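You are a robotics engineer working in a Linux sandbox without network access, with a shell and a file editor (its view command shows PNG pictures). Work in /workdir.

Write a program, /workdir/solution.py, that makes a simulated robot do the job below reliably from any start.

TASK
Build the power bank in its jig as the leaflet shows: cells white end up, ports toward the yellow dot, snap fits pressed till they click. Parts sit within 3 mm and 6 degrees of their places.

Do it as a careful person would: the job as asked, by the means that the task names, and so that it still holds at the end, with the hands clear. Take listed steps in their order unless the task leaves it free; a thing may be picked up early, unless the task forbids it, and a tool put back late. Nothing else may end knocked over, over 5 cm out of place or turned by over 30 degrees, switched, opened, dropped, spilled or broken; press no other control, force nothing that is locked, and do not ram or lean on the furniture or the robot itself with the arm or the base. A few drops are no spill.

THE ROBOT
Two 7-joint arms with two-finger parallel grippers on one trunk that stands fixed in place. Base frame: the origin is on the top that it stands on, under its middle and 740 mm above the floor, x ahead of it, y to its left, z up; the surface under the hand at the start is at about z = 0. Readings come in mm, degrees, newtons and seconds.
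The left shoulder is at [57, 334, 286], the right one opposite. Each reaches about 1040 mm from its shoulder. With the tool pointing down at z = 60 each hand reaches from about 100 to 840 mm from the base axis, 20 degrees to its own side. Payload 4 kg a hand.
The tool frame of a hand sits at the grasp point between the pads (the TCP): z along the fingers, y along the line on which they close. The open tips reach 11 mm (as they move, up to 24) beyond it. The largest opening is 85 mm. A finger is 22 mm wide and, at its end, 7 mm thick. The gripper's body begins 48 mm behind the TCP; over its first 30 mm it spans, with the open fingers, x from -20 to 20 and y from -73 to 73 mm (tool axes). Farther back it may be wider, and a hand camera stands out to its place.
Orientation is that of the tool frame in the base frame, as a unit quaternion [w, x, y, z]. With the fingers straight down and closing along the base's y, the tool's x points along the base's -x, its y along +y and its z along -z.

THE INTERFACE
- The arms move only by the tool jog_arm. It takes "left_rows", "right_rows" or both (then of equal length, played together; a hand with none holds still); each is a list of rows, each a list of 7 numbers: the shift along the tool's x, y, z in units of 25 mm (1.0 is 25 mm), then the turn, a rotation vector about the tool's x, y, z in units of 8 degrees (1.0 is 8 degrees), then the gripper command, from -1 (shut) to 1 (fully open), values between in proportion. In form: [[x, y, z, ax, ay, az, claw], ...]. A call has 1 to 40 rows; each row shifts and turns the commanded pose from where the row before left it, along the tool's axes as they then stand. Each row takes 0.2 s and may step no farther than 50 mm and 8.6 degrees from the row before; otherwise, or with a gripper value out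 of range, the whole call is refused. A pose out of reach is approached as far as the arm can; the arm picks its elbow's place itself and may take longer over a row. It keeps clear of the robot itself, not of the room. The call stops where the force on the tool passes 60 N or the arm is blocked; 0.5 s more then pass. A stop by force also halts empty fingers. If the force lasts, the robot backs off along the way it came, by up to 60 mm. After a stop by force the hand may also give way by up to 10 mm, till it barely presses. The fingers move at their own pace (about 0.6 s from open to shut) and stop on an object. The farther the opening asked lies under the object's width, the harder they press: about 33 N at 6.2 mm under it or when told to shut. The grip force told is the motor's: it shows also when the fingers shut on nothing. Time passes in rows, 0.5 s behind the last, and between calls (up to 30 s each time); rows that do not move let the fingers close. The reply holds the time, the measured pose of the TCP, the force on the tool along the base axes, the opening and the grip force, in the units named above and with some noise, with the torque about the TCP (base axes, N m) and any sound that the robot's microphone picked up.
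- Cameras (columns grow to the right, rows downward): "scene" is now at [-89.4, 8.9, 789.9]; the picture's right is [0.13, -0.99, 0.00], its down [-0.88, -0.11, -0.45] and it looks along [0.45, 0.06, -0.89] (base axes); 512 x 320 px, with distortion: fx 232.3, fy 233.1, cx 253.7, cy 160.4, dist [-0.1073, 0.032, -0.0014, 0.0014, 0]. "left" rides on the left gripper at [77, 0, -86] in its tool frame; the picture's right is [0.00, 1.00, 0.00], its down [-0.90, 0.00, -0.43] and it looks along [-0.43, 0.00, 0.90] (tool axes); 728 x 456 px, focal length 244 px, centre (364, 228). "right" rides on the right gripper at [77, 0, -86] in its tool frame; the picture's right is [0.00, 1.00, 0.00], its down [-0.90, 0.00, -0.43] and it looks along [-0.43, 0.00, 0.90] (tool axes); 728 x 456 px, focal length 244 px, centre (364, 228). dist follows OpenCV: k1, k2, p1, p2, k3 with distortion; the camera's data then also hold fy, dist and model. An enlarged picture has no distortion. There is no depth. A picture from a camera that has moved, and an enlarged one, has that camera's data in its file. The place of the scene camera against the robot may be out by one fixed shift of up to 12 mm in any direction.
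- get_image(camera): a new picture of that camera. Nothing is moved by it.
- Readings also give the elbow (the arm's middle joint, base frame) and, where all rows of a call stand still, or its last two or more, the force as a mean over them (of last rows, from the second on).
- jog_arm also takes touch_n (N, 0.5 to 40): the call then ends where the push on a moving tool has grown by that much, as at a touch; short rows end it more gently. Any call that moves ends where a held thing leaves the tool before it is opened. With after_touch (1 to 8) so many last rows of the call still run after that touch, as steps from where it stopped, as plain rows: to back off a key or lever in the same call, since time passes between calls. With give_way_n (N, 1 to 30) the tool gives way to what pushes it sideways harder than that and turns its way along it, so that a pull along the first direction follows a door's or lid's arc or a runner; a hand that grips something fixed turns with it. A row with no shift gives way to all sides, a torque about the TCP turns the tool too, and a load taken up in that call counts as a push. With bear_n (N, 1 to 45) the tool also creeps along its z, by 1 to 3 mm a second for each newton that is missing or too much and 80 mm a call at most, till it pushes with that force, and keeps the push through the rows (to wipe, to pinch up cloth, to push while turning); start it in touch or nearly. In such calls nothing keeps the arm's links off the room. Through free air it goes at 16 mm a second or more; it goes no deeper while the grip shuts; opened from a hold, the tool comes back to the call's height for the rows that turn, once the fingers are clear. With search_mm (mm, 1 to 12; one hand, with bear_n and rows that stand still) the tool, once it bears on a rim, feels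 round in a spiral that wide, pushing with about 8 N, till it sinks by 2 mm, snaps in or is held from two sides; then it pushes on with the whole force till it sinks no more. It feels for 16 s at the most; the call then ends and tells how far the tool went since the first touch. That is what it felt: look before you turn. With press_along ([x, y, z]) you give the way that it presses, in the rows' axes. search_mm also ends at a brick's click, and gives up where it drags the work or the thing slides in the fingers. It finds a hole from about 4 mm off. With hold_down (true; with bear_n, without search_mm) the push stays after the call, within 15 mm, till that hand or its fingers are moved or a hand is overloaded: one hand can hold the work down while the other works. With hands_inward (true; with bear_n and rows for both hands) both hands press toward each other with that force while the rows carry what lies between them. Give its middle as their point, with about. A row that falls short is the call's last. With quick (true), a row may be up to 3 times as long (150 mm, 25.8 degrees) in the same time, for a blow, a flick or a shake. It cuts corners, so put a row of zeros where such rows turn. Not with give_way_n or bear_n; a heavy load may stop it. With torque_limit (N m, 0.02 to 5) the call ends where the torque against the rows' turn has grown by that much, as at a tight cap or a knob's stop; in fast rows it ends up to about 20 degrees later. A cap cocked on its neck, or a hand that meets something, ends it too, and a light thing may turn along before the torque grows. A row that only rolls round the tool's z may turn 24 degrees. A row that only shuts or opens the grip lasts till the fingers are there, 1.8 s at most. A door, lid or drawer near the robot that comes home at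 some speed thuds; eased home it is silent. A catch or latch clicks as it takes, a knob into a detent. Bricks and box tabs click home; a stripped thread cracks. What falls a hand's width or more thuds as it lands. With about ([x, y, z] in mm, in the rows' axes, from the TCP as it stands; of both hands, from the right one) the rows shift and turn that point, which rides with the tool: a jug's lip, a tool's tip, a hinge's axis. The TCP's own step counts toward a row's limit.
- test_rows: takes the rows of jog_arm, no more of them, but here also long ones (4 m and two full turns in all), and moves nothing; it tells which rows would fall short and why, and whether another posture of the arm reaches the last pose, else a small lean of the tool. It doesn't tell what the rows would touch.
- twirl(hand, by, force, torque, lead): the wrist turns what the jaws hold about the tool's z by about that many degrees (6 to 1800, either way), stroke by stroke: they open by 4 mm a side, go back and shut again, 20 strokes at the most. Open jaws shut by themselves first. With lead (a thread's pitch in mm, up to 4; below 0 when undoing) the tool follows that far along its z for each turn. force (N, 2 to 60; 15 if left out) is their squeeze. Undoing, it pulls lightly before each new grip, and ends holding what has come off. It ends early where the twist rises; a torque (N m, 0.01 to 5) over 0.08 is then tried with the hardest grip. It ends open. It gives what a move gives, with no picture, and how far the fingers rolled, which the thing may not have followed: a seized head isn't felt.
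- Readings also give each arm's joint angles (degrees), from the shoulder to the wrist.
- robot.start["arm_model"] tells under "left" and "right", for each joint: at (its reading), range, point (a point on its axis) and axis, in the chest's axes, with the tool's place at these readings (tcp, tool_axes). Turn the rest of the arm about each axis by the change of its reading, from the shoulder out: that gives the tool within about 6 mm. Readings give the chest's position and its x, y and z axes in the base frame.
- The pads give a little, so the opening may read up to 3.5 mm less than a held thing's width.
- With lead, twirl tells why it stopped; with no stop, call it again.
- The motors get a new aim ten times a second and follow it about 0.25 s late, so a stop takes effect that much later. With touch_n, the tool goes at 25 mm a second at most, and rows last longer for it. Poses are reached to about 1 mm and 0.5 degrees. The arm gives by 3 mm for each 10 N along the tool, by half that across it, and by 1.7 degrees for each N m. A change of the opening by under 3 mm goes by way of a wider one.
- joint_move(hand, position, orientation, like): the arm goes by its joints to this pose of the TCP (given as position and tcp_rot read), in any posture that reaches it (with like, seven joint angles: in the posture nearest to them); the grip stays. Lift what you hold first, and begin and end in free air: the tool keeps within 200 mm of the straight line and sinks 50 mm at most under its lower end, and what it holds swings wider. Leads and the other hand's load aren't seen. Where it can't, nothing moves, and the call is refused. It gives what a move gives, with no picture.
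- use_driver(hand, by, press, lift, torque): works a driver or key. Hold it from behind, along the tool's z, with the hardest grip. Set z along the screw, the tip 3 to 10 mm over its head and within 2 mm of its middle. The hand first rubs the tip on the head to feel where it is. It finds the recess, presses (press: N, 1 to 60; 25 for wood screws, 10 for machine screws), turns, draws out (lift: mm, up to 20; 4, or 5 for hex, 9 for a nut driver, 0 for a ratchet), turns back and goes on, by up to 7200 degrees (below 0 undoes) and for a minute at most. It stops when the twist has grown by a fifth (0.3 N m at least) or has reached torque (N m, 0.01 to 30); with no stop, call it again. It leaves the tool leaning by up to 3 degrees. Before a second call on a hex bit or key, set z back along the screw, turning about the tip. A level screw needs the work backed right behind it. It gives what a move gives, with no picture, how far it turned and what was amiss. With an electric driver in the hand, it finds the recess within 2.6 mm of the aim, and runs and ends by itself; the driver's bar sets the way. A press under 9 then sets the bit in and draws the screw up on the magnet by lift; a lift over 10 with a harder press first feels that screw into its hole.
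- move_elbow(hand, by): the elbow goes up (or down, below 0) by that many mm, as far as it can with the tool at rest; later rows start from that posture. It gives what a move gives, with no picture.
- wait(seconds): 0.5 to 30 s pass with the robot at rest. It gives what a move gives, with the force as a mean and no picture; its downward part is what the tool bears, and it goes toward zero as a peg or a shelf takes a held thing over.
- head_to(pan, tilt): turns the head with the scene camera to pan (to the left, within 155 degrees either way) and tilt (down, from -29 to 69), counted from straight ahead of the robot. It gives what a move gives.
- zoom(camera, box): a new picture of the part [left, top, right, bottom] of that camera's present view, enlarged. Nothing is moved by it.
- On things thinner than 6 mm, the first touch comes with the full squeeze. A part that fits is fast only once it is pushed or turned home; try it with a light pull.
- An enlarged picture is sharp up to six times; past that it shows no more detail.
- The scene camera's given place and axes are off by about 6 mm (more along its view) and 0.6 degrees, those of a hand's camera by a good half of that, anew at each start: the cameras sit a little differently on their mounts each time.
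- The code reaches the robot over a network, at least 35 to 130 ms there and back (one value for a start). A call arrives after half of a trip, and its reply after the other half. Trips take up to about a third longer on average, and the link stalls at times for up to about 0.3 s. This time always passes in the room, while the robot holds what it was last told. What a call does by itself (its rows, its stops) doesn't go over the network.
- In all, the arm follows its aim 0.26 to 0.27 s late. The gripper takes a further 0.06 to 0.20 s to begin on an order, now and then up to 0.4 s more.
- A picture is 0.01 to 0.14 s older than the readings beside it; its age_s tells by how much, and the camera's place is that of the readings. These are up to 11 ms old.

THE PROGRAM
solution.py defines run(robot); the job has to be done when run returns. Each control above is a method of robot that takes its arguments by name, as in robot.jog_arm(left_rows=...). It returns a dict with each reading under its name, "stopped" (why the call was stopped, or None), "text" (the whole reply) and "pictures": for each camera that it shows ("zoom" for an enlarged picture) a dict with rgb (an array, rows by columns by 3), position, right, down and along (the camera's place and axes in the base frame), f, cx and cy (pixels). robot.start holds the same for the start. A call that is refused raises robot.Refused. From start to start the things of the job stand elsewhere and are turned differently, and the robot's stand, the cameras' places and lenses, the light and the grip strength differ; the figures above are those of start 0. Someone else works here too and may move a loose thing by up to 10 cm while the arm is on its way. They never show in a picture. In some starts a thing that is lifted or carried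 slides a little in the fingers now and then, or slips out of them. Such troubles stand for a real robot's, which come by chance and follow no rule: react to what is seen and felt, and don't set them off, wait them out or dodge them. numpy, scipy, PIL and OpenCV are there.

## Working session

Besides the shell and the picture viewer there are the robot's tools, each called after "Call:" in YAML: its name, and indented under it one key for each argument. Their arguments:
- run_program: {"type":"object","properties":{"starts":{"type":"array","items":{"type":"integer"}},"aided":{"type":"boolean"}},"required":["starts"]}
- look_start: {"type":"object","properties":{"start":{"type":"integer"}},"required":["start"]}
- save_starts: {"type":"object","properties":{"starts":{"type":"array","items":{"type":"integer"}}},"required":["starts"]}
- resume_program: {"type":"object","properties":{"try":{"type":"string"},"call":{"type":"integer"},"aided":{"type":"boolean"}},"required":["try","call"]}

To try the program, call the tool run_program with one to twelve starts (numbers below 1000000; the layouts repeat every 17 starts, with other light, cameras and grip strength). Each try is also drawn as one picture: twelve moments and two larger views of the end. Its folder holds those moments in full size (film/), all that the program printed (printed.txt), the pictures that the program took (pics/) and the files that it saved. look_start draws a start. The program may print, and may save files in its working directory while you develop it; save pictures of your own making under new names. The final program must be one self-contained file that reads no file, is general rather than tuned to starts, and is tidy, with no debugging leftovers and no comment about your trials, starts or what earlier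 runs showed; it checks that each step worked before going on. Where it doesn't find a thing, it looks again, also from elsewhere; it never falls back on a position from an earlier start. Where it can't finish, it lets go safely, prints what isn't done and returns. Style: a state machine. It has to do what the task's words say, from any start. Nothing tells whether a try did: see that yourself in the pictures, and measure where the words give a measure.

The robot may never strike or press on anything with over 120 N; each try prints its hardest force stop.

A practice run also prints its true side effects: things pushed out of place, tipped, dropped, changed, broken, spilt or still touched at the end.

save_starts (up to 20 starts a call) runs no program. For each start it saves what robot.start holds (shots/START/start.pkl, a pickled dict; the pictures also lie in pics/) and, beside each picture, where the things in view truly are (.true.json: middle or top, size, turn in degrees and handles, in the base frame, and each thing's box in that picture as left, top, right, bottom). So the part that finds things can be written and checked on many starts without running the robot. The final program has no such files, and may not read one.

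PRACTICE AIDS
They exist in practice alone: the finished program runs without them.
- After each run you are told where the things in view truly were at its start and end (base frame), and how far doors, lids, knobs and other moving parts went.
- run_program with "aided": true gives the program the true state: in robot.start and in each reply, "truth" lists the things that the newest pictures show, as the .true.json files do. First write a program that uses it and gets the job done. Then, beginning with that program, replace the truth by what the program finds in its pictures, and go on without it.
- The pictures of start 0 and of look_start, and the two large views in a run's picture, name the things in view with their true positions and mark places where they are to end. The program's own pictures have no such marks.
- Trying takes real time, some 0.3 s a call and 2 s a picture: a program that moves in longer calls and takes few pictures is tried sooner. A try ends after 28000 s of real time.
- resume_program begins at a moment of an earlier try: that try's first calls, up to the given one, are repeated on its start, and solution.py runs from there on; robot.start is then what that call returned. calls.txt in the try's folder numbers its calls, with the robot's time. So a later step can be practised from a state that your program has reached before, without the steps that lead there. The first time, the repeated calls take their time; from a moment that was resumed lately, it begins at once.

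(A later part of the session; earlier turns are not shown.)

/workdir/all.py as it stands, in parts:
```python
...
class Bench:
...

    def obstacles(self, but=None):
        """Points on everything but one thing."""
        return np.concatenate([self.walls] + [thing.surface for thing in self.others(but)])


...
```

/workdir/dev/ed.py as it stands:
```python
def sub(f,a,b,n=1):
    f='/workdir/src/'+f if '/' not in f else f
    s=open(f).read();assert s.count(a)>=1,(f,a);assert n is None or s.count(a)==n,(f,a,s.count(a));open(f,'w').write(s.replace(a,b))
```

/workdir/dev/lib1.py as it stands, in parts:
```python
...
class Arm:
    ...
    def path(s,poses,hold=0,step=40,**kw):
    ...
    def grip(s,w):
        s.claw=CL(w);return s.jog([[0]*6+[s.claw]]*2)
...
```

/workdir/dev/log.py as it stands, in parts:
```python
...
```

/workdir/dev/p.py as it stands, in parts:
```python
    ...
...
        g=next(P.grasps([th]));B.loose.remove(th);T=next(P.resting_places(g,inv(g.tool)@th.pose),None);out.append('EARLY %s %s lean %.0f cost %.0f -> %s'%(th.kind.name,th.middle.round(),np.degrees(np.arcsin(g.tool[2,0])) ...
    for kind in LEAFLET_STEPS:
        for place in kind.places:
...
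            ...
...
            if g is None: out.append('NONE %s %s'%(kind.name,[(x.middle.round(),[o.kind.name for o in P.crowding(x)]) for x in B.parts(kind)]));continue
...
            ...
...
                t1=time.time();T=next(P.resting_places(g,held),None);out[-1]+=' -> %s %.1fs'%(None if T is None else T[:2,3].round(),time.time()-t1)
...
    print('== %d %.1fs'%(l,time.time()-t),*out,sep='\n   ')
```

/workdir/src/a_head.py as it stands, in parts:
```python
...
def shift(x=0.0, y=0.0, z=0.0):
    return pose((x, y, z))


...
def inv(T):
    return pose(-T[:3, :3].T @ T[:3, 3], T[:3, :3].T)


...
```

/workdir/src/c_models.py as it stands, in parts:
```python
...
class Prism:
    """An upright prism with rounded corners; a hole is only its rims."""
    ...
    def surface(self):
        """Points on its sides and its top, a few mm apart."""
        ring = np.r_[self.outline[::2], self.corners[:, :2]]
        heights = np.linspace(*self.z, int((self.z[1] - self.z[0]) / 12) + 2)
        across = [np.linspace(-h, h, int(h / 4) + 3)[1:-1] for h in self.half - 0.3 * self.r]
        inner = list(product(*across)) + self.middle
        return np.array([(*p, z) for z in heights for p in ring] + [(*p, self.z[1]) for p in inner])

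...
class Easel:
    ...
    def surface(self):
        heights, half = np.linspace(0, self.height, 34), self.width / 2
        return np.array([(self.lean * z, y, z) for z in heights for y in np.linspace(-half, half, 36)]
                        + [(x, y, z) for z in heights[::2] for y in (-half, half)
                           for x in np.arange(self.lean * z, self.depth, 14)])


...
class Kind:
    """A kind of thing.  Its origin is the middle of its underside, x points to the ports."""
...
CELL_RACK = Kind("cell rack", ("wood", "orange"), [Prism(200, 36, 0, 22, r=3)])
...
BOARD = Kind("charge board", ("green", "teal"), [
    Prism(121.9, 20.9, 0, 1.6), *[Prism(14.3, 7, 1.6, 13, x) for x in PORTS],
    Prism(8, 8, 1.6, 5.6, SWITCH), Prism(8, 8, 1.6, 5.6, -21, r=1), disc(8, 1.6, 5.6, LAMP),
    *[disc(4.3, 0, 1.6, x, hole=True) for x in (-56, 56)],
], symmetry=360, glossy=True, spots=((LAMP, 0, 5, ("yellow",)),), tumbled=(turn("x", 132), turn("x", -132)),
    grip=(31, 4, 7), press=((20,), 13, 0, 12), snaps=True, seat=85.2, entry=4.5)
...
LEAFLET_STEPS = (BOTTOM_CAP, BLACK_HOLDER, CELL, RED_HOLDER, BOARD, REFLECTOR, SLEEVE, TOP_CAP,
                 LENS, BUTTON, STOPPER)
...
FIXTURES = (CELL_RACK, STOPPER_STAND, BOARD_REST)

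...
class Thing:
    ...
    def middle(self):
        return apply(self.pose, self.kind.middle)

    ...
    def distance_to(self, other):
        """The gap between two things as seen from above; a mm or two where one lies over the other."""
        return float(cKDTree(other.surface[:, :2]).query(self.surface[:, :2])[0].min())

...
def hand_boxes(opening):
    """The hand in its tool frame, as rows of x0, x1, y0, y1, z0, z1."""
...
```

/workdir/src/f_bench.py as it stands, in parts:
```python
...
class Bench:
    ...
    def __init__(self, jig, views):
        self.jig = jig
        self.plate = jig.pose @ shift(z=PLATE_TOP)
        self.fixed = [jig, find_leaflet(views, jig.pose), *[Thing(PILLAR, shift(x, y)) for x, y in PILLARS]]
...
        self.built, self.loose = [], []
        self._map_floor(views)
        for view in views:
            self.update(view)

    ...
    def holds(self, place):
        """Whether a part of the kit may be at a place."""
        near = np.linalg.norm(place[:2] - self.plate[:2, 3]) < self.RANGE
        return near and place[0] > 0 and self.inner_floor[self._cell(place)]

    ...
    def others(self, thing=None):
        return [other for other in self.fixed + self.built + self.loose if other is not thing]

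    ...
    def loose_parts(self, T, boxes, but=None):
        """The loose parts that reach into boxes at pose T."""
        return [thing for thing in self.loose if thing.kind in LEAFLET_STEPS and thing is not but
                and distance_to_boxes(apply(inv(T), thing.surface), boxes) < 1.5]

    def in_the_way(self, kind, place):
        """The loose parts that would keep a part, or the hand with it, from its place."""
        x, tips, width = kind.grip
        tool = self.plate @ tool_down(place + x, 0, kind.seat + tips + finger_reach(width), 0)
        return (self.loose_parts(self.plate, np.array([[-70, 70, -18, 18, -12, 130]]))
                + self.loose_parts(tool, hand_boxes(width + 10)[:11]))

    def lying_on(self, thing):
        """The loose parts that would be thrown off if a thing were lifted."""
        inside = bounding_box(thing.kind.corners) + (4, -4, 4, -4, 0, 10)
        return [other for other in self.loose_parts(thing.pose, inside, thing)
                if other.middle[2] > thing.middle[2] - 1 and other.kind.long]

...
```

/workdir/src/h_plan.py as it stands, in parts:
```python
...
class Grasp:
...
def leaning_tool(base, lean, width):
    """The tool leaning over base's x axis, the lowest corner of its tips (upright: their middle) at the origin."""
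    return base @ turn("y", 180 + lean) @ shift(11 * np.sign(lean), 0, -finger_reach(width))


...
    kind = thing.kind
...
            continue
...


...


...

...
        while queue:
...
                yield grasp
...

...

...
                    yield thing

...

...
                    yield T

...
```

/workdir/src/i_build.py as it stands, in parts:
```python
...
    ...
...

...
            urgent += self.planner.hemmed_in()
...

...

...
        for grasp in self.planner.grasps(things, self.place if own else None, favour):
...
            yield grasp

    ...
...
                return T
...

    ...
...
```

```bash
        lying = abs(thing.pose[2, 2]) < 0.7 and not kind.long
        start = heading(thing.pose[:3, 2 if lying else 0])
        tips = max(thing.level + 0.7, thing.top - 24)
        frames = [flat(*thing.middle[:2], tips, start + yaw) for yaw in ((0, 180) if lying else yaws)]
    return [(frame, kind.grip[2] if kind.long and thing.upright else np.ptp(apply(inv(frame), thing.corners)[:, 1]))
            for frame in frames]


def turning_grasp(thing, frame, width):
    """The grasp by which a thing can be put down with the frame's x axis pointing up."""
    corners = apply(inv(frame), thing.corners)
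    touched = corners[abs(corners[:, 1]) > width / 2 - 0.3]
    sin, cos = np.sin(np.radians(TURNING_LEAN)), np.cos(np.radians(TURNING_LEAN))
    shallow, deep = ((touched[:, 0] + (touched[:, 2] * cos - depth) / sin).max() for depth in (4.5, 14))
    clear_of_mat = corners[:, 0].min() + 22 * cos + 0.7
    tool = leaning_tool(frame @ shift(max(min(shallow, clear_of_mat), deep)), TURNING_LEAN, width)
    return Grasp(thing, tool, width, pose(axes=(turn("y", -90) @ inv(frame) @ thing.pose)[:3, :3]), 0.0)


def possible_grasps(thing):
    """All ways to hold a thing, whichever arm does it and whatever stands around it."""
    kind = thing.kind
    stance = UPRIGHT if thing.upright else pose(axes=thing.pose[:3, :3])
    offsets = (0,) if kind is BOARD else (0, -30, 30, -48, 48) if kind.long else (0, -7, 7)
    for frame, width in grasp_frames(thing):
        if width > 70:
            continue
        plain = thing.upright and abs(width - kind.grip[2]) < 1
        for offset in offsets:
            effort = 30 * abs(offset) / (max(offsets) or 1)
            yield Grasp(thing, leaning_tool(frame @ shift(offset), 0, width), width, stance, effort, plain)
            for lean in (15, -15, 30, -30, 45) if kind.long or not offset else ():
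                tool = leaning_tool(frame @ shift(offset + 4 * np.sign(lean)), lean, width)
                yield Grasp(thing, tool, width, stance, effort + 20 + abs(lean))
        if not thing.upright and not kind.long and frame[:3, 0] @ thing.pose[:3, 2] > -0.5:
            yield turning_grasp(thing, frame, width)


def room_for(tool, boxes, obstacles):
    """How far boxes that ride with the tool stay from the obstacles."""
    return distance_to_boxes(apply(inv(tool), obstacles), boxes)


def off_the_mat(tool, opening):
    """Whether the hand behind the fingers stays well over the mat."""
    return apply(tool, box_corners(hand_boxes(opening)[10:]))[:, 2].min() > 10


def nearby(points, place, reach):
    return points[np.linalg.norm(points[:, :2] - place[:2], axis=1) < reach]


def quarter_turns(T):
    """By how many quarter turns a pose is off upright."""
    return round(np.degrees(np.arccos(np.clip(T[2, 2], -1, 1))) / 90)


class Planner:
    def __init__(self, bench, arms):
        self.bench, self.arms = bench, arms

    def seat_for(self, arm, kind, place, held, width):
        """The pose in its place that this arm best gives a held part, or None."""
        built = np.concatenate([thing.surface for thing in [self.bench.jig] + self.bench.built])
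        found = []
        for seat in self.bench.seats(kind, place, held):
            tool = seat @ inv(held)
            if (arm.reaches(tool) and arm.reaches(shift(z=kind.entry + 20) @ tool)
                    and room_for(shift(z=2.5) @ tool, hand_boxes(width), built) > 1.5):
                found.append((arm.strain(tool), seat))
        return min(found, key=itemgetter(0), default=(0, None))[1]

    def grasps(self, things, place, favour=lambda grasp: 0.0):
        """Yields the grasps of these things that are in reach and clear, the best first."""
        queue, order = [], count()
        for thing in things:
            for grasp, arm in product(possible_grasps(thing), self.arms):
                if arm.reaches(grasp.tool) and arm.reaches(shift(z=TRAVEL_HEIGHT) @ grasp.tool):
                    grasp = replace(grasp, arm=arm, detours=0 if grasp.plain else 1 + quarter_turns(grasp.stance))
                    grasp.cost += arm.strain(grasp.tool) + 60 * (1 - thing.score) + 200 * grasp.detours - favour(grasp)
                    heappush(queue, (grasp.cost, next(order), grasp))
        obstacles = {thing: nearby(self.bench.obstacles(thing), thing.middle, 420) for thing in things}
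        while queue:
            _, _, grasp = heappop(queue)
            if grasp.opening:
                yield grasp
            elif self._check(grasp, place, obstacles[grasp.thing]):
                heappush(queue, (grasp.cost, next(order), grasp))

    def _check(self, grasp, place, obstacles):
        """Whether a grasp is clear.  Sets its opening, and adds to its cost if it is tight or a detour."""
        thing, rooms = grasp.thing, []
        for opening in (grasp.width + 12, grasp.width + 6):
            tip = finger_reach(opening)
            boxes = np.r_[hand_boxes(opening), [(-11, 11, -opening / 2, opening / 2, -48, tip)]]
            room = min(room_for(T, boxes, obstacles) for T in (grasp.tool, grasp.hover))
            rooms.append((min(room, 7) - 2.5 * (opening < grasp.width + 10), room, opening))
        merit, room, grasp.opening = max(rooms)
        grasp.cost += 12 * (7 - merit) + 150 * (room < 1)
        if grasp.plain and self.seat_for(grasp.arm, thing.kind, place, inv(grasp.tool) @ thing.pose, grasp.width) is None:
            grasp.detours, grasp.cost = 1, grasp.cost + 200
        return ((room >= 1 or not thing.examined) and off_the_mat(grasp.tool, grasp.opening)
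                and room_for(grasp.tool, hand_boxes(grasp.opening), thing.surface) > 2)

    def resting_places(self, grasp, held, place):
        """Yields poses on the free mat for a held thing from which it takes fewer detours, the handiest first."""
        arm, kind = grasp.arm, grasp.thing.kind
        obstacles, rest = self.bench.obstacles(), resting(kind, grasp.stance)
        radius = np.linalg.norm(apply(rest, kind.corners)[:, :2], axis=1).max()
        spots = np.array([spot for spot in product(range(160, 640, 25), range(-700, 700, 25))
                          if self.bench.holds(np.array(spot))], float)
        free = cKDTree(obstacles[obstacles[:, 2] < 130, :2]).query(spots)[0] - radius
        options = []
        for spot, room in zip(spots[free > 18], free[free > 18]):
            away = np.linalg.norm(spot - grasp.thing.middle[:2])
            for yaw in range(0, 360, 30) if away > 40 else ():
                T = flat(*spot, 0, yaw) @ rest
                tool = T @ inv(held)
                if arm.reaches(tool) and arm.reaches(shift(z=TRAVEL_HEIGHT + 20) @ tool):
                    options.append((arm.strain(tool) + arm.strain(tool_down(*spot, 0, 90 * arm.sign))
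                                    + 0.06 * away - 0.5 * min(room, 60), T, tool))
        for _, T, tool in sorted(options, key=itemgetter(0))[:400]:
            if room_for(tool, hand_boxes(grasp.width + 12), obstacles) > 12:
                best = next(self.grasps([Thing(kind, T, examined=True)], place), None)
                if best and best.detours < max(grasp.detours, 1):
                    yield T

    def route(self, arm, goal, load=None, then=()):
        """Poses up, across and down to goal that keep the hand and its load clear, or None."""
        boxes = hand_boxes(max(arm.opening, arm.width))
        boxes = boxes if load is None else np.r_[boxes, bounding_box(load)]
        corners, obstacles = box_corners(boxes), self.bench.obstacles()

        def ends(height):
            return [shift(z=max(height - apply(T, corners)[:, 2].min(), 0)) @ T for T in (arm.aim, goal)]

        margin = min(14, *(room_for(T, boxes, obstacles) - 3 for T in ends(200)))
        clear = (poses for start, end in map(ends, TRAVEL_HEIGHT + 22 * np.arange(9)) for bulge in (0, 60, 130)
                 for poses in [[start] + arm.course(start, end, bulge)]
                 if all(room_for(T, boxes, obstacles) > max(margin, 3) for T in poses))
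        return next((poses + [goal] for poses in islice(clear, 3) if arm.can_follow([*poses, goal, *then])), None)


E
cat > src/i_build.py <<'E'
# ------------------------------------------------------------------ the job

class State(Enum):
    """Each state is run by the Builder's method of that name, which returns the next state."""
    SURVEY = "survey"
    CHOOSE = "choose"
    SEARCH = "search"
    EXAMINE = "examine"
    GRASP = "take"
    CARRY = "carry"
    SET_DOWN = "set_down"
    INSERT = "insert"
    PRESS = "press"
    INSPECT = "inspect"
    ADVANCE = "advance"
    WITHDRAW = "withdraw"
    DONE = "done"


class Builder:
    STATES_PER_STEP = 70
    SURVEY_BOX = [154, 0, 574, 263]

    def __init__(self, robot):
        self.start, self.sounds = robot.start, []
        readings = dict(robot.start)
        self.arms = [Arm(robot, side, readings, self.sounds) for side in ("left", "right")]
        self.steps = [(kind, place) for kind in LEAFLET_STEPS for place in kind.places]
        self.bench = self.planner = None
        self.stations = {}         # where each arm waits while the other works
        self.arm = None            # the arm that is away from its station
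        self.grasp = None
        self.held = None           # the pose in the tool's frame of what the arm holds
        self.goal = None           # the pose that it is carried to
        self.lookouts = None       # the places from which a missing part is yet to be looked for
        self.budget = self.STATES_PER_STEP
        self.jams = 0
        self.doubts = []

    @property
    def kind(self):
        return self.steps[0][0]

    @property
    def place(self):
        return self.steps[0][1]

    def run(self):
        state = State.SURVEY
        while state is not State.DONE:
            self.budget -= 1
            if self.budget < 0 and state is not State.ADVANCE:
                state = State.WITHDRAW
            try:
                state = getattr(self, state.value)()
            except Trouble as trouble:
                print(f"{state.name}: {trouble}")
                state = self.recover(state)
        for doubt in self.doubts:
            print(doubt)
        left = ", ".join(kind.name for kind, _ in self.steps)
        print(f"Not built in: {left}." if left else "The power bank is built.")

    # Getting about

    def travel(self, goal):
        load = None if self.held is None else apply(self.held, self.grasp.thing.kind.corners)
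        poses = self.planner.route(self.arm, goal, load)
        if poses is None:
            raise Trouble("there is no clear way")
        self.arm.follow(poses)
        self.arm.settle(goal, 2.5)

    def fly(self, arm, goal):
        """A move high over everything, for as long as the bench is not known."""
        arm.follow(arm.course(arm.aim, goal))
        arm.settle(goal, 4)

    def work_with(self, arm):
        """Sends the other arm back to its station."""
        if self.arm not in (None, arm):
            self.travel(self.stations[self.arm])
        self.arm = arm

    def still_holds(self):
        return self.arm.width > max(self.grasp.width - 4.5, 2.5)

    # Finding the jig and the parts

    def survey(self):
        jig = self.locate_jig()
        x, y = jig.pose[:2, 3]
        overviews, jig_views = [], {}
        for arm in self.arms:
            self.stations[arm] = tool_down(340, y + 437 * arm.sign, 364, 90 * arm.sign)
            self.fly(arm, self.stations[arm])
            overviews.append((arm, arm.look(box=self.SURVEY_BOX)))
            arm.mat_hue = overviews[-1][1].ground_hue()
        for arm in self.arms:
            self.fly(arm, tool_down(340, y + 137 * arm.sign, 364, 90 * arm.sign))
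            overviews.append((arm, arm.look(box=self.SURVEY_BOX)))
            jig_views[arm] = []
            for yaw, aside, height in ((90, 70, 240), (180, 0, 140), (90, -50, 140), (0, 0, 140)):
                self.fly(arm, tool_down(x, y + aside * arm.sign, height, yaw * arm.sign))
                jig_views[arm].append(arm.look(jig.corners, 14))
            arm.rise(110, 45)
            self.fly(arm, self.stations[arm])
        jig.pose, errors, used, residue = calibrate(jig_views, jig.pose)
        if used < 3 or residue > 0.8:
            raise Trouble("the views of the jig do not agree")
        for arm, view in overviews:
            arm.mount_error = errors[arm]
            view.remount(arm.mount_error)
        self.bench = Bench(jig, [view for _, view in overviews])
        self.planner = Planner(self.bench, self.arms)
        return State.CHOOSE

    def locate_jig(self):
        views = [arm.view_of(self.start["pictures"][arm.side]) for arm in self.arms if not self.stations]
        found = [jig for jig in map(find_jig, views) if jig]
        for yaw, arm in product((90, 180, 20), self.arms):
            if not found:
                back = arm.aim
                self.fly(arm, tool_down(330, 110 * arm.sign, 380, yaw * arm.sign))
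                found = [jig for jig in [find_jig(arm.look(box=[64, 0, 664, 376]))] if jig]
                self.fly(arm, back if found else tool_down(340, 330 * arm.sign, 380, 90 * arm.sign))
        if not found:
            raise Trouble("the jig is not in sight")
        return max(found, key=attrgetter("score"))

    def choose(self):
        """Picks the next thing to take, which is a part for this step unless another is in the way."""
        if not self.steps:
            return State.WITHDRAW
        things = self.bench.in_the_way(self.kind, self.place)[:1] or self.bench.parts(self.kind)
        if len(things) == 1:
            things = self.bench.lying_on(things[0])[:1] or things
        for grasp in islice(self.grasps_of(things), 25):
            self.work_with(grasp.arm)
            grasp.arm.opening = grasp.opening
            for aside in (45, -45, 0):
                lookout = grasp.hover @ shift(0, aside, -50)
                poses = self.planner.route(grasp.arm, lookout, then=[grasp.hover, grasp.tool])
                if poses and self.is_clear(lookout) and self.is_clear(blend(lookout, grasp.hover, 0.5)):
                    self.grasp = grasp
                    grasp.arm.follow(poses)
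                    return State.EXAMINE
        return State.SEARCH

    def grasps_of(self, things):
        def favour(grasp):
            distance, angle = gap(grasp.arm.aim, grasp.hover)
            return 25 * (grasp.arm is self.arm) + 40 * (distance < 15 and angle < 10)

        own = all(thing.kind is self.kind for thing in things)
        for grasp in self.planner.grasps(things, self.place if own else things[0].kind.places[0], favour):
            grasp.detours = max(grasp.detours, not own)
            yield grasp

    def is_clear(self, tool):
        return room_for(tool, hand_boxes(self.arm.opening), self.bench.obstacles()) > 6

    def search(self):
        """Looks for the step's part from one more place."""
        if self.lookouts is None:
            self.lookouts = self.bench_lookouts()
        if not self.lookouts:
            return State.WITHDRAW
        point, height, yaw = self.lookouts.pop(0)
        options = []
        for arm, turned, back in product(self.arms, range(0, 360, 30), (-40, 40, 120, 200)):
            tool = tool_down(*point[:2], height, turned) @ shift(back)
            if arm.reaches(tool) and tool[0, 3] > 150:
                cost = arm.strain(tool) + 0.3 * abs(back + 40) + 0.2 * abs(wrap(turned - yaw * arm.sign))
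                options.append((cost - 20 * (arm is self.arm), arm, tool))
        for _, arm, tool in sorted(options, key=itemgetter(0))[:12]:
            self.work_with(arm)
            poses = self.is_clear(tool) and self.planner.route(arm, tool)
            if poses:
                arm.follow(poses)
                view = arm.look([(*point[:2], 0)], 0.55 * height)
                self.bench.update(view)
                for level in {PLATE_TOP, *(thing.top for thing in self.bench.built[-2:])}:
                    if not self.bench.parts(self.kind):
                        self.bench.update(view, [(self.kind,)], level)
                break
        return State.CHOOSE

    def bench_lookouts(self):
        """Points to look at all over the bench, each with the height and the heading to look from."""
        middle = self.bench.plate[:3, 3]
        points = [np.array([x, middle[1] + y]) for y in (-130, 130, -390, 390) for x in (190, 460)]
        return [(point, 290, yaw) for yaw in (20, 180) for point in points]

    # Taking a part

    def examine(self):
        """Looks at the chosen thing from two places, and plans its grasp anew."""
        arm, bench, sought = self.arm, self.bench, self.grasp.thing
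        views = [arm.look(sought.corners, 55)]
        bench.update(views[0])
        thing = next((thing for thing in bench.parts(sought.kind) if thing is sought or thing.overlaps(sought)), None)
        if thing is not None:
            arm.settle(self.grasp.hover, 2.5)
            views.append(arm.look(thing.corners, 25))
            bench.loose.remove(thing)
            thing = measure(thing, views, bench.others())
        if thing is None or thing.score < 0.45:
            print(f"The {sought.kind.name} is not where it was seen.")
            arm.rise(90, 45)
            bench.update(arm.look([sought.middle], 150))
            return State.CHOOSE
        thing.score = max(thing.score, 0.8)
        bench.loose = [other for other in bench.loose if other.kind is not thing.kind or not other.overlaps(thing)]
        bench.loose.append(thing)
        for other in bench.loose:
            if not other.examined and other.kind in LEAFLET_STEPS and other.distance_to(thing) < 22:
                closer = measure(other, views, bench.others(other))
                other.pose = closer.pose if closer.score > 0.55 else other.pose
        self.grasp = next(self.grasps_of([thing]), None)
        if self.grasp is None or self.grasp.arm is not arm or bench.lying_on(thing):
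            return State.CHOOSE
        distance, angle = gap(arm.aim, self.grasp.hover)
        return State.GRASP if distance < 25 and angle < 25 else State.CHOOSE

    def take(self):
        arm, grasp = self.arm, self.grasp
        thing = grasp.thing
        arm.opening = grasp.opening
        arm.follow([grasp.hover], 25)
        arm.settle(grasp.hover @ shift(z=33))
        if arm.feel(grasp.tool, 5, 3) and gap(arm.now, grasp.tool)[0] > 2:
            raise Trouble(f"the fingers met something at the {thing.kind.name}")
        held = inv(arm.now) @ thing.pose
        held[1, 3] = (inv(grasp.tool) @ thing.pose)[1, 3]
        held[:3, :3] = (inv(grasp.tool) @ thing.pose)[:3, :3]
        arm.set_fingers(0)
        if not self.still_holds() or arm.width > grasp.width + 2:
            arm.set_fingers(grasp.opening)
            raise Trouble(f"the fingers did not shut on the {thing.kind.name}")
        self.held, self.lookouts = held, None
        self.bench.loose.remove(thing)
        arm.rise(24, 8)
        return State.CARRY

    def carry(self):
        """Takes the held part over its place, or over a free spot, and looks how it sits in the fingers."""
        arm, grasp = self.arm, self.grasp
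        kind = grasp.thing.kind
        self.goal = None if grasp.detours else self.planner.seat_for(arm, kind, self.place, self.held, grasp.width)
        if self.goal is None:
            grasp.detours = max(grasp.detours, 1)
            self.goal = self.free_spot()
        self.travel(shift(z=15 + (20 if grasp.detours else kind.entry)) @ self.goal @ inv(self.held))
        fit = measure_held(kind, self.held, arm.look(apply(arm.aim @ self.held, kind.corners), 14))
        if not self.still_holds():
            raise Trouble(f"the {kind.name} left the fingers")
        if fit.support > 0.35:
            self.held = fit.pose
        if grasp.detours:
            return State.SET_DOWN
        fits = self.planner.seat_for(arm, kind, self.place, self.held, grasp.width) is not None
        return State.INSERT if fits else State.CARRY

    def free_spot(self):
        kind = self.grasp.thing.kind
        place = self.place if kind is self.kind else kind.places[0]
        for T in islice(self.planner.resting_places(self.grasp, self.held, place), 12):
            tool = T @ inv(self.held)
            if self.planner.route(self.arm, shift(z=35) @ tool, apply(self.held, kind.corners), [tool]):
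                return T
        raise Trouble(f"there is no free spot for the {kind.name}")

    def set_down(self):
        arm, kind = self.arm, self.grasp.thing.kind
        tool = self.goal @ inv(self.held)
        tips = apply(tool, box_corners(hand_boxes(self.grasp.width)))[:, 2].min()
        arm.settle(shift(z=4 - min(tips, 0)) @ tool)
        arm.feel(shift(z=-4) @ tool, 2, 1)
        self.let_go()
        self.bench.loose.append(Thing(kind, self.goal, 0.8))
        arm.follow([arm.aim @ shift(z=-45)], 10)
        return State.CHOOSE

    def let_go(self):
        self.arm.set_fingers(self.grasp.width + 9)
        self.held = None

    # Building it in

    def insert(self):
        """Lowers the part into its place; where it catches on a rim, the hand gives way and then feels round."""
        arm, kind = self.arm, self.kind
        tool = self.goal @ inv(self.held)

        def short_of_seat():
            return arm.now[2, 3] - tool[2, 3]

        self.sounds.clear()
        arm.settle(shift(z=kind.entry + 3) @ tool)
        arm.feel(shift(z=-1.5) @ tool, 3, 1.3)
        if short_of_seat() > 1.8:
            arm.bear(7, 1.4 + short_of_seat() / 14)
        if short_of_seat() > 2.4 and self.jams and self.still_holds():
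            arm.bear(8, search_mm=3)
        if not self.still_holds():
            raise Trouble(f"the {kind.name} left the fingers")
        if short_of_seat() > 2.4:
            self.jams += 1
            self.grasp.detours = int(self.jams % 3 == 0)
            raise Trouble(f"the {kind.name} stops {short_of_seat():.1f} mm short of its seat")
        self.let_go()
        arm.rise(kind.size[2] - kind.grip[1] + (7 if kind.press else 40))
        return State.PRESS if kind.press else State.INSPECT

    def press(self):
        """Presses the part home with the finger tips, harder if it has not clicked, and feels its height."""
        arm, kind = self.arm, self.kind
        spots, height, opening, force = kind.press
        yaw = min((0, 180), key=lambda yaw: gap(arm.aim, self.bench.plate @ tool_down(0, 0, 0, yaw))[1])
        for force in (force, force + 8, force + 16):
            for x in spots:
                home = self.bench.plate @ tool_down(self.place + x, 0, kind.seat + height + finger_reach(opening), yaw)
                if arm.opening != opening:
                    arm.set_fingers(opening)
                arm.settle(shift(z=6) @ home, 1.3)
                touched = arm.feel(shift(z=-3) @ home, 2, 1.5)
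                if touched:
                    arm.bear(force)
                proud = arm.now[2, 3] - home[2, 3]
                arm.rise(8)
                if not touched:
                    return State.INSPECT
            clicked = self.sounds.count("snap") - self.sounds.count("pop") >= kind.snaps
            if clicked and proud < 1.2:
                return State.ADVANCE
        if proud < 1.2:
            self.doubts.append(f"The {kind.name} sits in its place, but no click was heard.")
            return State.ADVANCE
        return State.INSPECT

    def inspect(self):
        """Looks whether the step's part sits in its place.  If it lies otherwise, it is taken up again."""
        arm, bench, kind = self.arm, self.bench, self.kind
        seated = Thing(kind, self.goal)
        arm.opening = kind.grip[2] + 14
        if kind is CELL and spot_share(kind, seated.pose, arm.look(seated.corners, 10)) > 0.55:
            return State.ADVANCE
        hover = shift(*seated.middle[:2] - arm.aim[:2, 3], seated.top + 70 - arm.aim[2, 3]) @ arm.aim
        views = []
        for tool in (hover @ shift(0, 45, -50), hover):
            self.travel(tool)
            views.append(arm.look(seated.corners, 30))
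        thing = measure(seated, views, bench.others())
        if thing.score < 0.45:
            self.lookouts = [(seated.middle, 230, yaw) for yaw in (90, 180)] + self.bench_lookouts()
            return State.SEARCH
        distance, angle = gap(seated.pose, thing.pose)
        if distance < 3.5 and angle < 4 and self.jams < 2:
            self.jams += 1
            self.travel(shift(z=-35) @ hover)
            return State.PRESS if kind.press else State.ADVANCE
        bench.loose.append(thing)
        return State.CHOOSE

    def advance(self):
        self.bench.built.append(Thing(self.kind, self.goal))
        self.steps.pop(0)
        self.budget, self.jams, self.lookouts = self.STATES_PER_STEP, 0, None
        return State.CHOOSE

    # When things go wrong, and at the end

    def recover(self, state):
        """Backs the working arm off and tells where to take the job up again."""
        if state is State.WITHDRAW:
            return State.DONE
        if state is State.SURVEY:
            self.budget -= self.STATES_PER_STEP // 3
            return State.SURVEY
        arm = self.arm
        lost = self.held is not None and not self.still_holds()
        try:
            if lost:
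                self.let_go()
            arm.rise(max(self.kind.entry if state is State.INSERT else 0, 30) if arm.now[2, 3] < 200 else 5)
        except Trouble as trouble:
            print(trouble)
        if lost and state is State.INSERT:
            return State.INSPECT
        if lost:
            self.lookouts = [(arm.now[:3, 3], height, yaw) for height, yaw in ((230, 90), (320, 180))]
            self.lookouts += self.bench_lookouts()
            return State.SEARCH
        if self.held is not None:
            return State.CARRY
        return State.INSPECT if state in (State.PRESS, State.INSPECT) else State.CHOOSE

    def withdraw(self):
        """Puts down what is still held and takes the hands clear of the work."""
        if self.held is not None:
            self.goal = self.free_spot()
            self.travel(shift(z=35) @ self.goal @ inv(self.held))
            self.set_down()
        if self.bench is not None:
            self.work_with(None)
        return State.DONE


def run(robot):
    Builder(robot).run()
E
python3 - <<'E'
import sys;sys.path.insert(0,'/workdir/dev')
from ed import sub
sub('a_head.py','from dataclasses import dataclass\n','from dataclasses import dataclass, replace\n')
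sub('a_head.py','from itertools import product\n','from heapq import heappop, heappush\nfrom itertools import count, islice, product\n')
f='b_view.py'
sub(f,'''    def _misfit(self''','''    def ground_hue(self):
        """The mat's hue as this picture shows it."""
        self.mask("mat")
        return self.mat_hue

    def _misfit(self''')
E
cat > dev/log.py <<'E'


# ---- development only
import pickle, time as _time, zlib, traceback
np.set_printoptions(precision=2, suppress=True, linewidth=200)
LOG = open('log.txt', 'w'); VIEWS = []; CUR = {}
def L(*a): print(*a, file=LOG, flush=True)
_print = print
def print(*a, **k):
    _print(*a, **k)
    if 'file' not in k: _print('   PRINT', *a, file=LOG, flush=True)
def _wrap(owner, name, after):
    old = owner[name] if isinstance(owner, dict) else getattr(owner, name)
    def new(*a, **k):
        t = _time.time(); r = old(*a, **k); after(r, _time.time() - t, *a, **k); return r
    if isinstance(owner, dict): owner[name] = new
    else: setattr(owner, name, new)
def _th(t): return '%s %s yaw %.1f tilt %.1f lvl %.1f s %.2f' % (t.kind.name, t.middle.round(1), heading(t.pose[:3, 0]), np.degrees(np.arccos(np.clip(t.pose[2, 2], -1, 1))), t.level, t.score)
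def _call(r, dt, arm, control, **k):
    CUR['n'] = CUR.get('n', 0) + 1
    if r.get('truth'): CUR['truth'] = r['truth']
    if control == 'test_rows':
        if 'every row is in reach' not in r['text']: L('     #%d test_rows' % CUR['n'], arm.side, r['text'][:230].replace('\n', ' '))
        return
    opts = {a: b for a, b in k.items() if a in ('touch_n', 'bear_n', 'give_way_n', 'search_mm')}
    if control in ('jog_arm', 'joint_move') or r.get('heard'):
        rows = k.get(arm.side + '_rows', [])
        L('     #%d %.1f %s %s n=%d' % (CUR['n'], r.get('time', 0), arm.side[0], control[:5], len(rows)), opts or '', arm.now[:3, 3], 'w %.1f' % arm.width, 'F', arm.reading('force'), ('HEARD ' + str(r['heard'])) if r.get('heard') else '', (r['stopped'] or '')[:200])
_wrap(Arm, 'call', _call)
def _view(r, dt, arm, picture):
    r.n = len(VIEWS)
    VIEWS.append(dict(side=arm.side, pic={**picture, 'rgb': cv2.imencode('.png', picture['rgb'])[1]}, tcp=arm.reading('position'), w=arm.width, err=arm.mount_error, hue=arm.mat_hue, state=CUR.get('state'), call=CUR.get('n'), truth=CUR.get('truth')))
    L('     view', r.n)
_wrap(Arm, 'view_of', _view)
CASES = []
def _dump(things): return [(t.kind.name, t.pose, t.score, t.examined) for t in things]
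def _measure(r, dt, thing, views, others):
    CASES.append(('measure', [v.n for v in views], _dump([thing]), _dump(others), _dump([r]))); L('   measure case', len(CASES) - 1, _th(thing), '->', _th(r), '%.1fs' % dt)
_wrap(globals(), 'measure', _measure)
def _held(r, dt, kind, held, view):
    CASES.append(('held', [view.n], kind.name, held, r.pose)); D = inv(shift(z=16)) @ r.pose @ inv(held) @ shift(z=16)
    L('   held case', len(CASES) - 1, kind.name, 'moved', D[:3, 3], rotvec(D), 'support %.2f n %d %.1fs' % (r.support, r.count, dt))
_wrap(globals(), 'measure_held', _held)
_wrap(globals(), 'calibrate', lambda r, dt, *a: L('   calibrate', r[0][:3, 3], heading(r[0][:3, 0]), list(r[1].values()), r[2:], '%.1fs' % dt))
def _update(r, dt, bench, view, *a):
    new = [t for t in bench.loose if t not in CUR.get('loose', [])]; gone = [t for t in CUR.get('loose', []) if t not in bench.loose]
    CUR['loose'] = list(bench.loose); CASES.append(('update', [view.n], _dump(bench.others())))
    L('   update %.1fs' % dt, a[1:] or '', ''.join('\n      + ' + _th(t) for t in new), ''.join('\n      - ' + _th(t) for t in gone))
_wrap(Bench, 'update', _update)
def _state(name):
    old = getattr(Builder, name)
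    def new(self):
        CUR['state'] = name
        if self.bench: CUR['loose'] = list(self.bench.loose)
        L('%s %s t=%.0f real=%.0f cpu=%.0f' % (name.upper(), '%s@%.0f' % (self.kind.name, self.place) if self.steps else '', self.arms[0].readings['time'], _time.time() - CUR['t0'], _time.process_time()))
        r = old(self); g = self.grasp
        if name in ('choose', 'examine') and g and r in (State.EXAMINE, State.GRASP):
            L('   grasp', g.arm.side, _th(g.thing), 'tool', g.tool[:3, 3], 'yaw %.0f lean %.0f open %.0f w %.1f detours %d cost %.0f' % (tool_yaw(g.tool), np.degrees(np.arcsin(g.tool[2, 0])), g.opening, g.width, g.detours, g.cost))
        if name == 'carry': L('   goal', self.goal[:3, 3], 'tool z %.2f' % (self.goal @ inv(self.held))[2, 3])
        if name == 'press': L('   press home z %.2f' % (PLATE_TOP + self.kind.seat + self.kind.press[1] + finger_reach(self.kind.press[2])), self.sounds)
        return r
    setattr(Builder, name, new)
for _s in State:
    if _s is not State.DONE: _state(_s.value)
def run(robot):
    CUR['t0'] = _time.time(); CUR['truth'] = robot.start.get('truth')
    try: Builder(robot).run()
    except Exception: L(traceback.format_exc()); raise
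    finally: pickle.dump((VIEWS, CASES), open('data.pkl', 'wb'))
E
dev/build.sh dev/log.py && cat > dev/p.py <<'E'
from data import *
class FakeRobot: pass
K={k.name:k for k in LEAFLET_STEPS+FIXTURES}
for l in [int(a) for a in sys.argv[1:]] or sorted(RUNS):
    D,TR=load(l);J=jig_of(l);V=[d['v'] for d in D if d['tag']=='survey']
    Bench.update=lambda *a:None
    B=Bench(Thing(JIG,J),V);B.loose=[Thing(K[n],T,s,True) for n,T,s in pickle.load(open(f'/workdir/dev/found{l}.pkl','rb'))]
    R=pickle.load(open(f'/workdir/shots/{l}/start.pkl','rb'));A=[Arm(None,s,R,[]) for s in('left','right')];P=Planner(B,A);out=[];t=time.time()
    for kind in LEAFLET_STEPS:
        for place in kind.places:
            w=B.in_the_way(kind,place)
            if w: out.append('%s blocked by %s'%(kind.name,[x.kind.name for x in w]))
            g=next(P.grasps(B.parts(kind),place),None)
            if g is None: out.append('NONE %s %s'%(kind.name,[x.middle.round() for x in B.parts(kind)]));continue
            if B.lying_on(g.thing): out.append('%s under %s'%(kind.name,[x.kind.name for x in B.lying_on(g.thing)]))
            if g.detours or g.cost>110: 
                out.append('%s %s %s det %d lean %.0f cost %.0f'%(kind.name,g.thing.middle.round(),g.arm.side,g.detours,np.degrees(np.arcsin(g.tool[2,0])),g.cost))
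            B.loose.remove(g.thing);held=inv(g.tool)@g.thing.pose
            if g.detours:
                t1=time.time();T=next(P.resting_places(g,held,place),None);out[-1]+=' -> %s %.1fs'%(None if T is None else T[:2,3].round(),time.time()-t1)
            B.built.append(Thing(kind,B.plate@shift(place,0,kind.seat)))
    print('==',l,'%.1fs'%(time.time()-t),*out,sep='\n   ')
E
python3 dev/t.py > /tmp/t.txt; python3 dev/p.py
```

```text
==
   0
   3.7s
   charge board [ 175. -254.    6.] left det 1 lean -15 cost 259 -> [485. 475.] 1.0s
==
   1
   6.4s
   bottom cap blocked by ['cell']
   dust stopper [329.   9.   7.] left det 1 lean 45 cost 332 -> [ 160. -150.] 1.6s
==
   2
   9.2s
   cell [152. 344.  33.] right det 1 lean 30 cost 281 -> [185. 200.] 1.4s
   red cell holder [236. 423.   9.] left det 1 lean -30 cost 270 -> [460. 550.] 0.6s
   NONE charge board [array([ 314., -181.,    6.])]
   dust stopper [ 208. -107.    7.] left det 0 lean -0 cost 112
   dust stopper [381.  13.   7.] right det 1 lean 30 cost 330 -> [185. 150.] 1.2s
==
   3
   5.0s
   dust stopper [375.  25.   7.] left det 1 lean 45 cost 361 -> [410. -25.] 1.4s
==
   4
   4.4s
   dust stopper [ 563. -313.    7.] right det 1 lean 15 cost 265 -> [ 560. -375.] 1.3s
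==
   5
   4.3s
   charge board [109.  54.   6.] right det 1 lean -30 cost 283 -> [160. 100.] 0.6s
==
   6
   4.7s
   dust stopper [ 338. -162.    7.] left det 1 lean -30 cost 331 -> [ 260. -100.] 1.1s
==
   7
   6.1s
   torch reflector [ 105. -271.    6.] left det 1 lean -30 cost 291 -> [ 160. -100.] 1.1s
==
   8
   13.3s
   bottom cap blocked by ['sleeve']
   cell [296. 327.  33.] right det 1 lean 15 cost 265 -> [260. 175.] 1.0s
   NONE torch lens [array([422.,  22.,   4.])]
   dust stopper [ 301. -345.    7.] left det 1 lean 15 cost 272 -> [ 160. -200.] 1.1s
==
   9
   0.9s
==
   10
   7.9s
   charge board [ 356. -353.    6.] right det 1 lean 30 cost 346 -> [235. 125.] 1.2s
   dust stopper [ 329. -193.    7.] left det 1 lean 45 cost 346 -> [ 210. -125.] 1.6s
==
   11
   5.7s
   top cap [ 170. -454.    5.] right det 1 lean -30 cost 275 -> [ 460. -550.] 1.2s
   dust stopper [ 270. -450.    7.] right det 1 lean 45 cost 296 -> [ 535. -450.] 2.0s
==
   13
   14.2s
   cell [275. 351.  33.] right det 1 lean 15 cost 263 -> [210. 200.] 1.3s
   cell [207. 376.  33.] right det 1 lean 15 cost 265 -> [210. 200.] 1.4s
   NONE charge board [array([ 356., -276.,    6.])]
   torch reflector [ 504. -135.    7.] right det 2 lean -0 cost 423 -> [ 539. -221.] 1.1s
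   top cap under ['charge board']
   dust stopper [309.  60.   7.] right det 1 lean 15 cost 259 -> [235. 125.] 1.6s
   dust stopper [431. 109.   7.] right det 1 lean 45 cost 335 -> [435. -25.] 1.7s
==
   14
   6.7s
   button [ 188. -478.    4.] right det 1 lean -15 cost 266 -> [ 460. -425.] 1.7s
   dust stopper [173. -35.   8.] left det 2 lean -0 cost 437 -> [ 209. -132.] 1.7s
==
   15
   6.8s
   bottom cap [97. 51.  7.] right det 1 lean -0 cost 241 -> [160. 125.] 0.7s
   cell [652. 289.  33.] left det 0 lean -0 cost 129
   NONE charge board [array([451., -60.,   6.])]
   top cap under ['charge board']
   dust stopper [405. 160.   7.] right det 1 lean -0 cost 222 -> [235. 125.] 1.6s
==
   16
   2.1s
   bottom cap blocked by ['cell']
   NONE charge board [array([ 355., -402.,    6.])]
   top cap under ['charge board']
```

```bash
cd /workdir && python3 - <<'E'
import sys;sys.path.insert(0,'/workdir/dev')
from ed import sub
f='h_plan.py'
sub(f,'''        for offset in offsets:
            effort = 30 * abs(offset) / (max(offsets) or 1)
            yield Grasp(thing, leaning_tool(frame @ shift(offset), 0, width), width, stance, effort, plain)
            for lean in (15, -15, 30, -30, 45) if kind.long or not offset else ():
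                tool = leaning_tool(frame @ shift(offset + 4 * np.sign(lean)), lean, width)
                yield Grasp(thing, tool, width, stance, effort + 20 + abs(lean))
''','''        low = frame @ shift(z=1.5 - kind.grip[1]) if thing.upright and kind.size.max() < 20 else frame
        for offset in offsets:
            effort = 30 * abs(offset) / (max(offsets) or 1)
            yield Grasp(thing, leaning_tool(frame @ shift(offset), 0, width), width, stance, effort, plain)
            for lean in (15, -15, 30, -30, 45):
                corner = offset + 4 * np.sign(lean)
                bite = thing.top - low[2, 3] - corner * np.tan(np.radians(lean))
                if kind.long or corner * lean > 0 and bite > 3.4:
                    yield Grasp(thing, leaning_tool(low @ shift(corner), lean, width), width, stance,
                                effort + 20 + abs(lean))
''')
sub(f,'''    def grasps(self, things, place, favour=lambda grasp: 0.0):
        """Yields the grasps of these things that are in reach and clear, the best first."""
''','''    def grasps(self, things, place=None, favour=lambda grasp: 0.0, others=None):
        """Yields the grasps of these things that are in reach and clear of the others, the best first."""
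''')
sub(f,'''        obstacles = {thing: nearby(self.bench.obstacles(thing), thing.middle, 420) for thing in things}
''','''        obstacles = {thing: nearby(self.bench.obstacles(thing, others), thing.middle, 420) for thing in things}
''')
sub(f,'''        thing, rooms = grasp.thing, []
''','''        thing, rooms = grasp.thing, []
        place = thing.kind.places[0] if place is None else place
''')
sub(f,'''    def resting_places(self, grasp, held, place):
''','''    def hemmed_in(self):
        """The parts near the jig that could not be taken straight to their places once the stack is tall."""
        bench = self.bench
        for thing in bench.loose:
            if thing.kind in LATE_PARTS and thing.distance_to(bench.finished) < 80:
                now, later = (next(self.grasps([thing], others=bench.others() + extra), None)
                              for extra in ([], [bench.finished]))
                if now and (later is None or later.detours and later.cost > now.cost + 5):
                    yield thing

    def crowding(self, thing):
        """The loose parts that stand in the way of what would else be the best grasp of a thing."""
        fixed = [other for other in self.bench.others() if other in self.bench.built or other.kind not in LEAFLET_STEPS]
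        grasp = next(self.grasps([thing], others=fixed), None)
        return self.bench.loose_parts(grasp.tool, hand_boxes(grasp.opening), thing) if grasp else []

    def resting_places(self, grasp, held):
''')
sub(f,'''        spots = np.array([spot for spot in product(range(160, 640, 25), range(-700, 700, 25))
                          if self.bench.holds(np.array(spot))], float)
        free = cKDTree(obstacles[obstacles[:, 2] < 130, :2]).query(spots)[0] - radius
''','''        spots = np.array([spot for spot in np.mgrid[190:640:25, -700:700:25].reshape(2, -1).T if self.bench.holds(spot)])
        free = np.minimum(cKDTree(obstacles[obstacles[:, 2] < 130, :2]).query(spots)[0],
                          cKDTree(self.bench.finished.surface[:, :2]).query(spots)[0] - 65) - radius
''')
sub(f,'''+ 0.06 * away - 0.5 * min(room, 60), T, tool))''','''+ 0.1 * away - 0.6 * min(room, 50), T, tool))''')
sub(f,'''best = next(self.grasps([Thing(kind, T, examined=True)], place), None)''','''best = next(self.grasps([Thing(kind, T, examined=True)]), None)''')
f='f_bench.py'
sub(f,'''    def obstacles(self, but=None):
        """Points on everything but one thing."""
        return np.concatenate([self.walls] + [thing.surface for thing in self.others(but)])''','''    def obstacles(self, but=None, things=None):
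        """Points on the walls and on all things, or on these, but one."""
        return np.concatenate([self.walls] + [thing.surface for thing in things or self.others() if thing is not but])''')
sub(f,'''        self.built, self.loose = [], []
''','''        self.finished = Thing(POWER_BANK, self.plate)
        self.built, self.loose = [], []
''')
f='c_models.py'
sub(f,'''FIXTURES = (CELL_RACK''','''LATE_PARTS = LEAFLET_STEPS[3:]
POWER_BANK = Kind("power bank", (), [Prism(130, 28, 0, 106), Prism(100, 16, 106, 114)])
FIXTURES = (CELL_RACK''')
f='i_build.py'
sub(f,'''        """Picks the next thing to take, which is a part for this step unless another is in the way."""
        if not self.steps:
            return State.WITHDRAW
        things = self.bench.in_the_way(self.kind, self.place)[:1] or self.bench.parts(self.kind)
        if len(things) == 1:
            things = self.bench.lying_on(things[0])[:1] or things
        for grasp in islice(self.grasps_of(things), 25):
''','''        """Picks the next thing to take and goes to look at it."""
        if not self.steps:
            return State.WITHDRAW
        for grasp in (grasp for things in self.next_things() for grasp in islice(self.grasps_of(things), 25)):
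''')
sub(f,'''    def grasps_of(self, things):
''','''    def next_things(self):
        """Yields groups of things of which one is to be taken: first what is in the way, then the step's parts."""
        bench = self.bench
        parts = bench.parts(self.kind)
        urgent = bench.in_the_way(self.kind, self.place)
        if len(bench.built) < 2:
            urgent += [thing for thing in self.planner.hemmed_in() if not thing.moved]
        for things in [[thing] for thing in urgent] + [parts]:
            yield from ([other] for thing in things for other in bench.lying_on(thing))
            yield things
            yield from ([other] for thing in things for other in self.planner.crowding(thing))

    def grasps_of(self, things):
''')
sub(f,'self.place if own else things[0].kind.places[0], favour)','self.place if own else None, favour)')
sub(f,'''        place = self.place if kind is self.kind else kind.places[0]
        for T in islice(self.planner.resting_places(self.grasp, self.held, place), 12):''','''        for T in islice(self.planner.resting_places(self.grasp, self.held), 12):''')
sub(f,'[thing for thing in self.planner.hemmed_in() if not thing.moved]','self.planner.hemmed_in()')
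f='../dev/p.py'.replace('../','/workdir/')
sub(f,'P.resting_places(g,held,place)','P.resting_places(g,held)')
sub(f,'''    for kind in LEAFLET_STEPS:
''','''    for th in B.loose:
        if th.kind is BOARD and l in (13,15,16): th.pose=shift(z=10)@th.pose
    for th in list(P.hemmed_in()):
        g=next(P.grasps([th]));B.loose.remove(th);T=next(P.resting_places(g,inv(g.tool)@th.pose),None);out.append('EARLY %s %s lean %.0f cost %.0f -> %s'%(th.kind.name,th.middle.round(),np.degrees(np.arcsin(g.tool[2,0])),g.cost,T[:2,3].round()));B.loose.append(Thing(th.kind,T,1,True))
    for kind in LEAFLET_STEPS:
''')
sub(f,"[x.middle.round() for x in B.parts(kind)]));continue","[(x.middle.round(),[o.kind.name for o in P.crowding(x)]) for x in B.parts(kind)]));continue")
sub(f,"print('==',l,'%.1fs'%(time.time()-t),*out,sep='\\n   ')","print('== %d %.1fs'%(l,time.time()-t),*out,sep='\\n   ')")
E
python3 dev/p.py; dev/build.sh dev/log.py
```

```text
Still running in the background as job /tmp/bash_jobs.1000/dc3e373ec325 (pid 3510).
```

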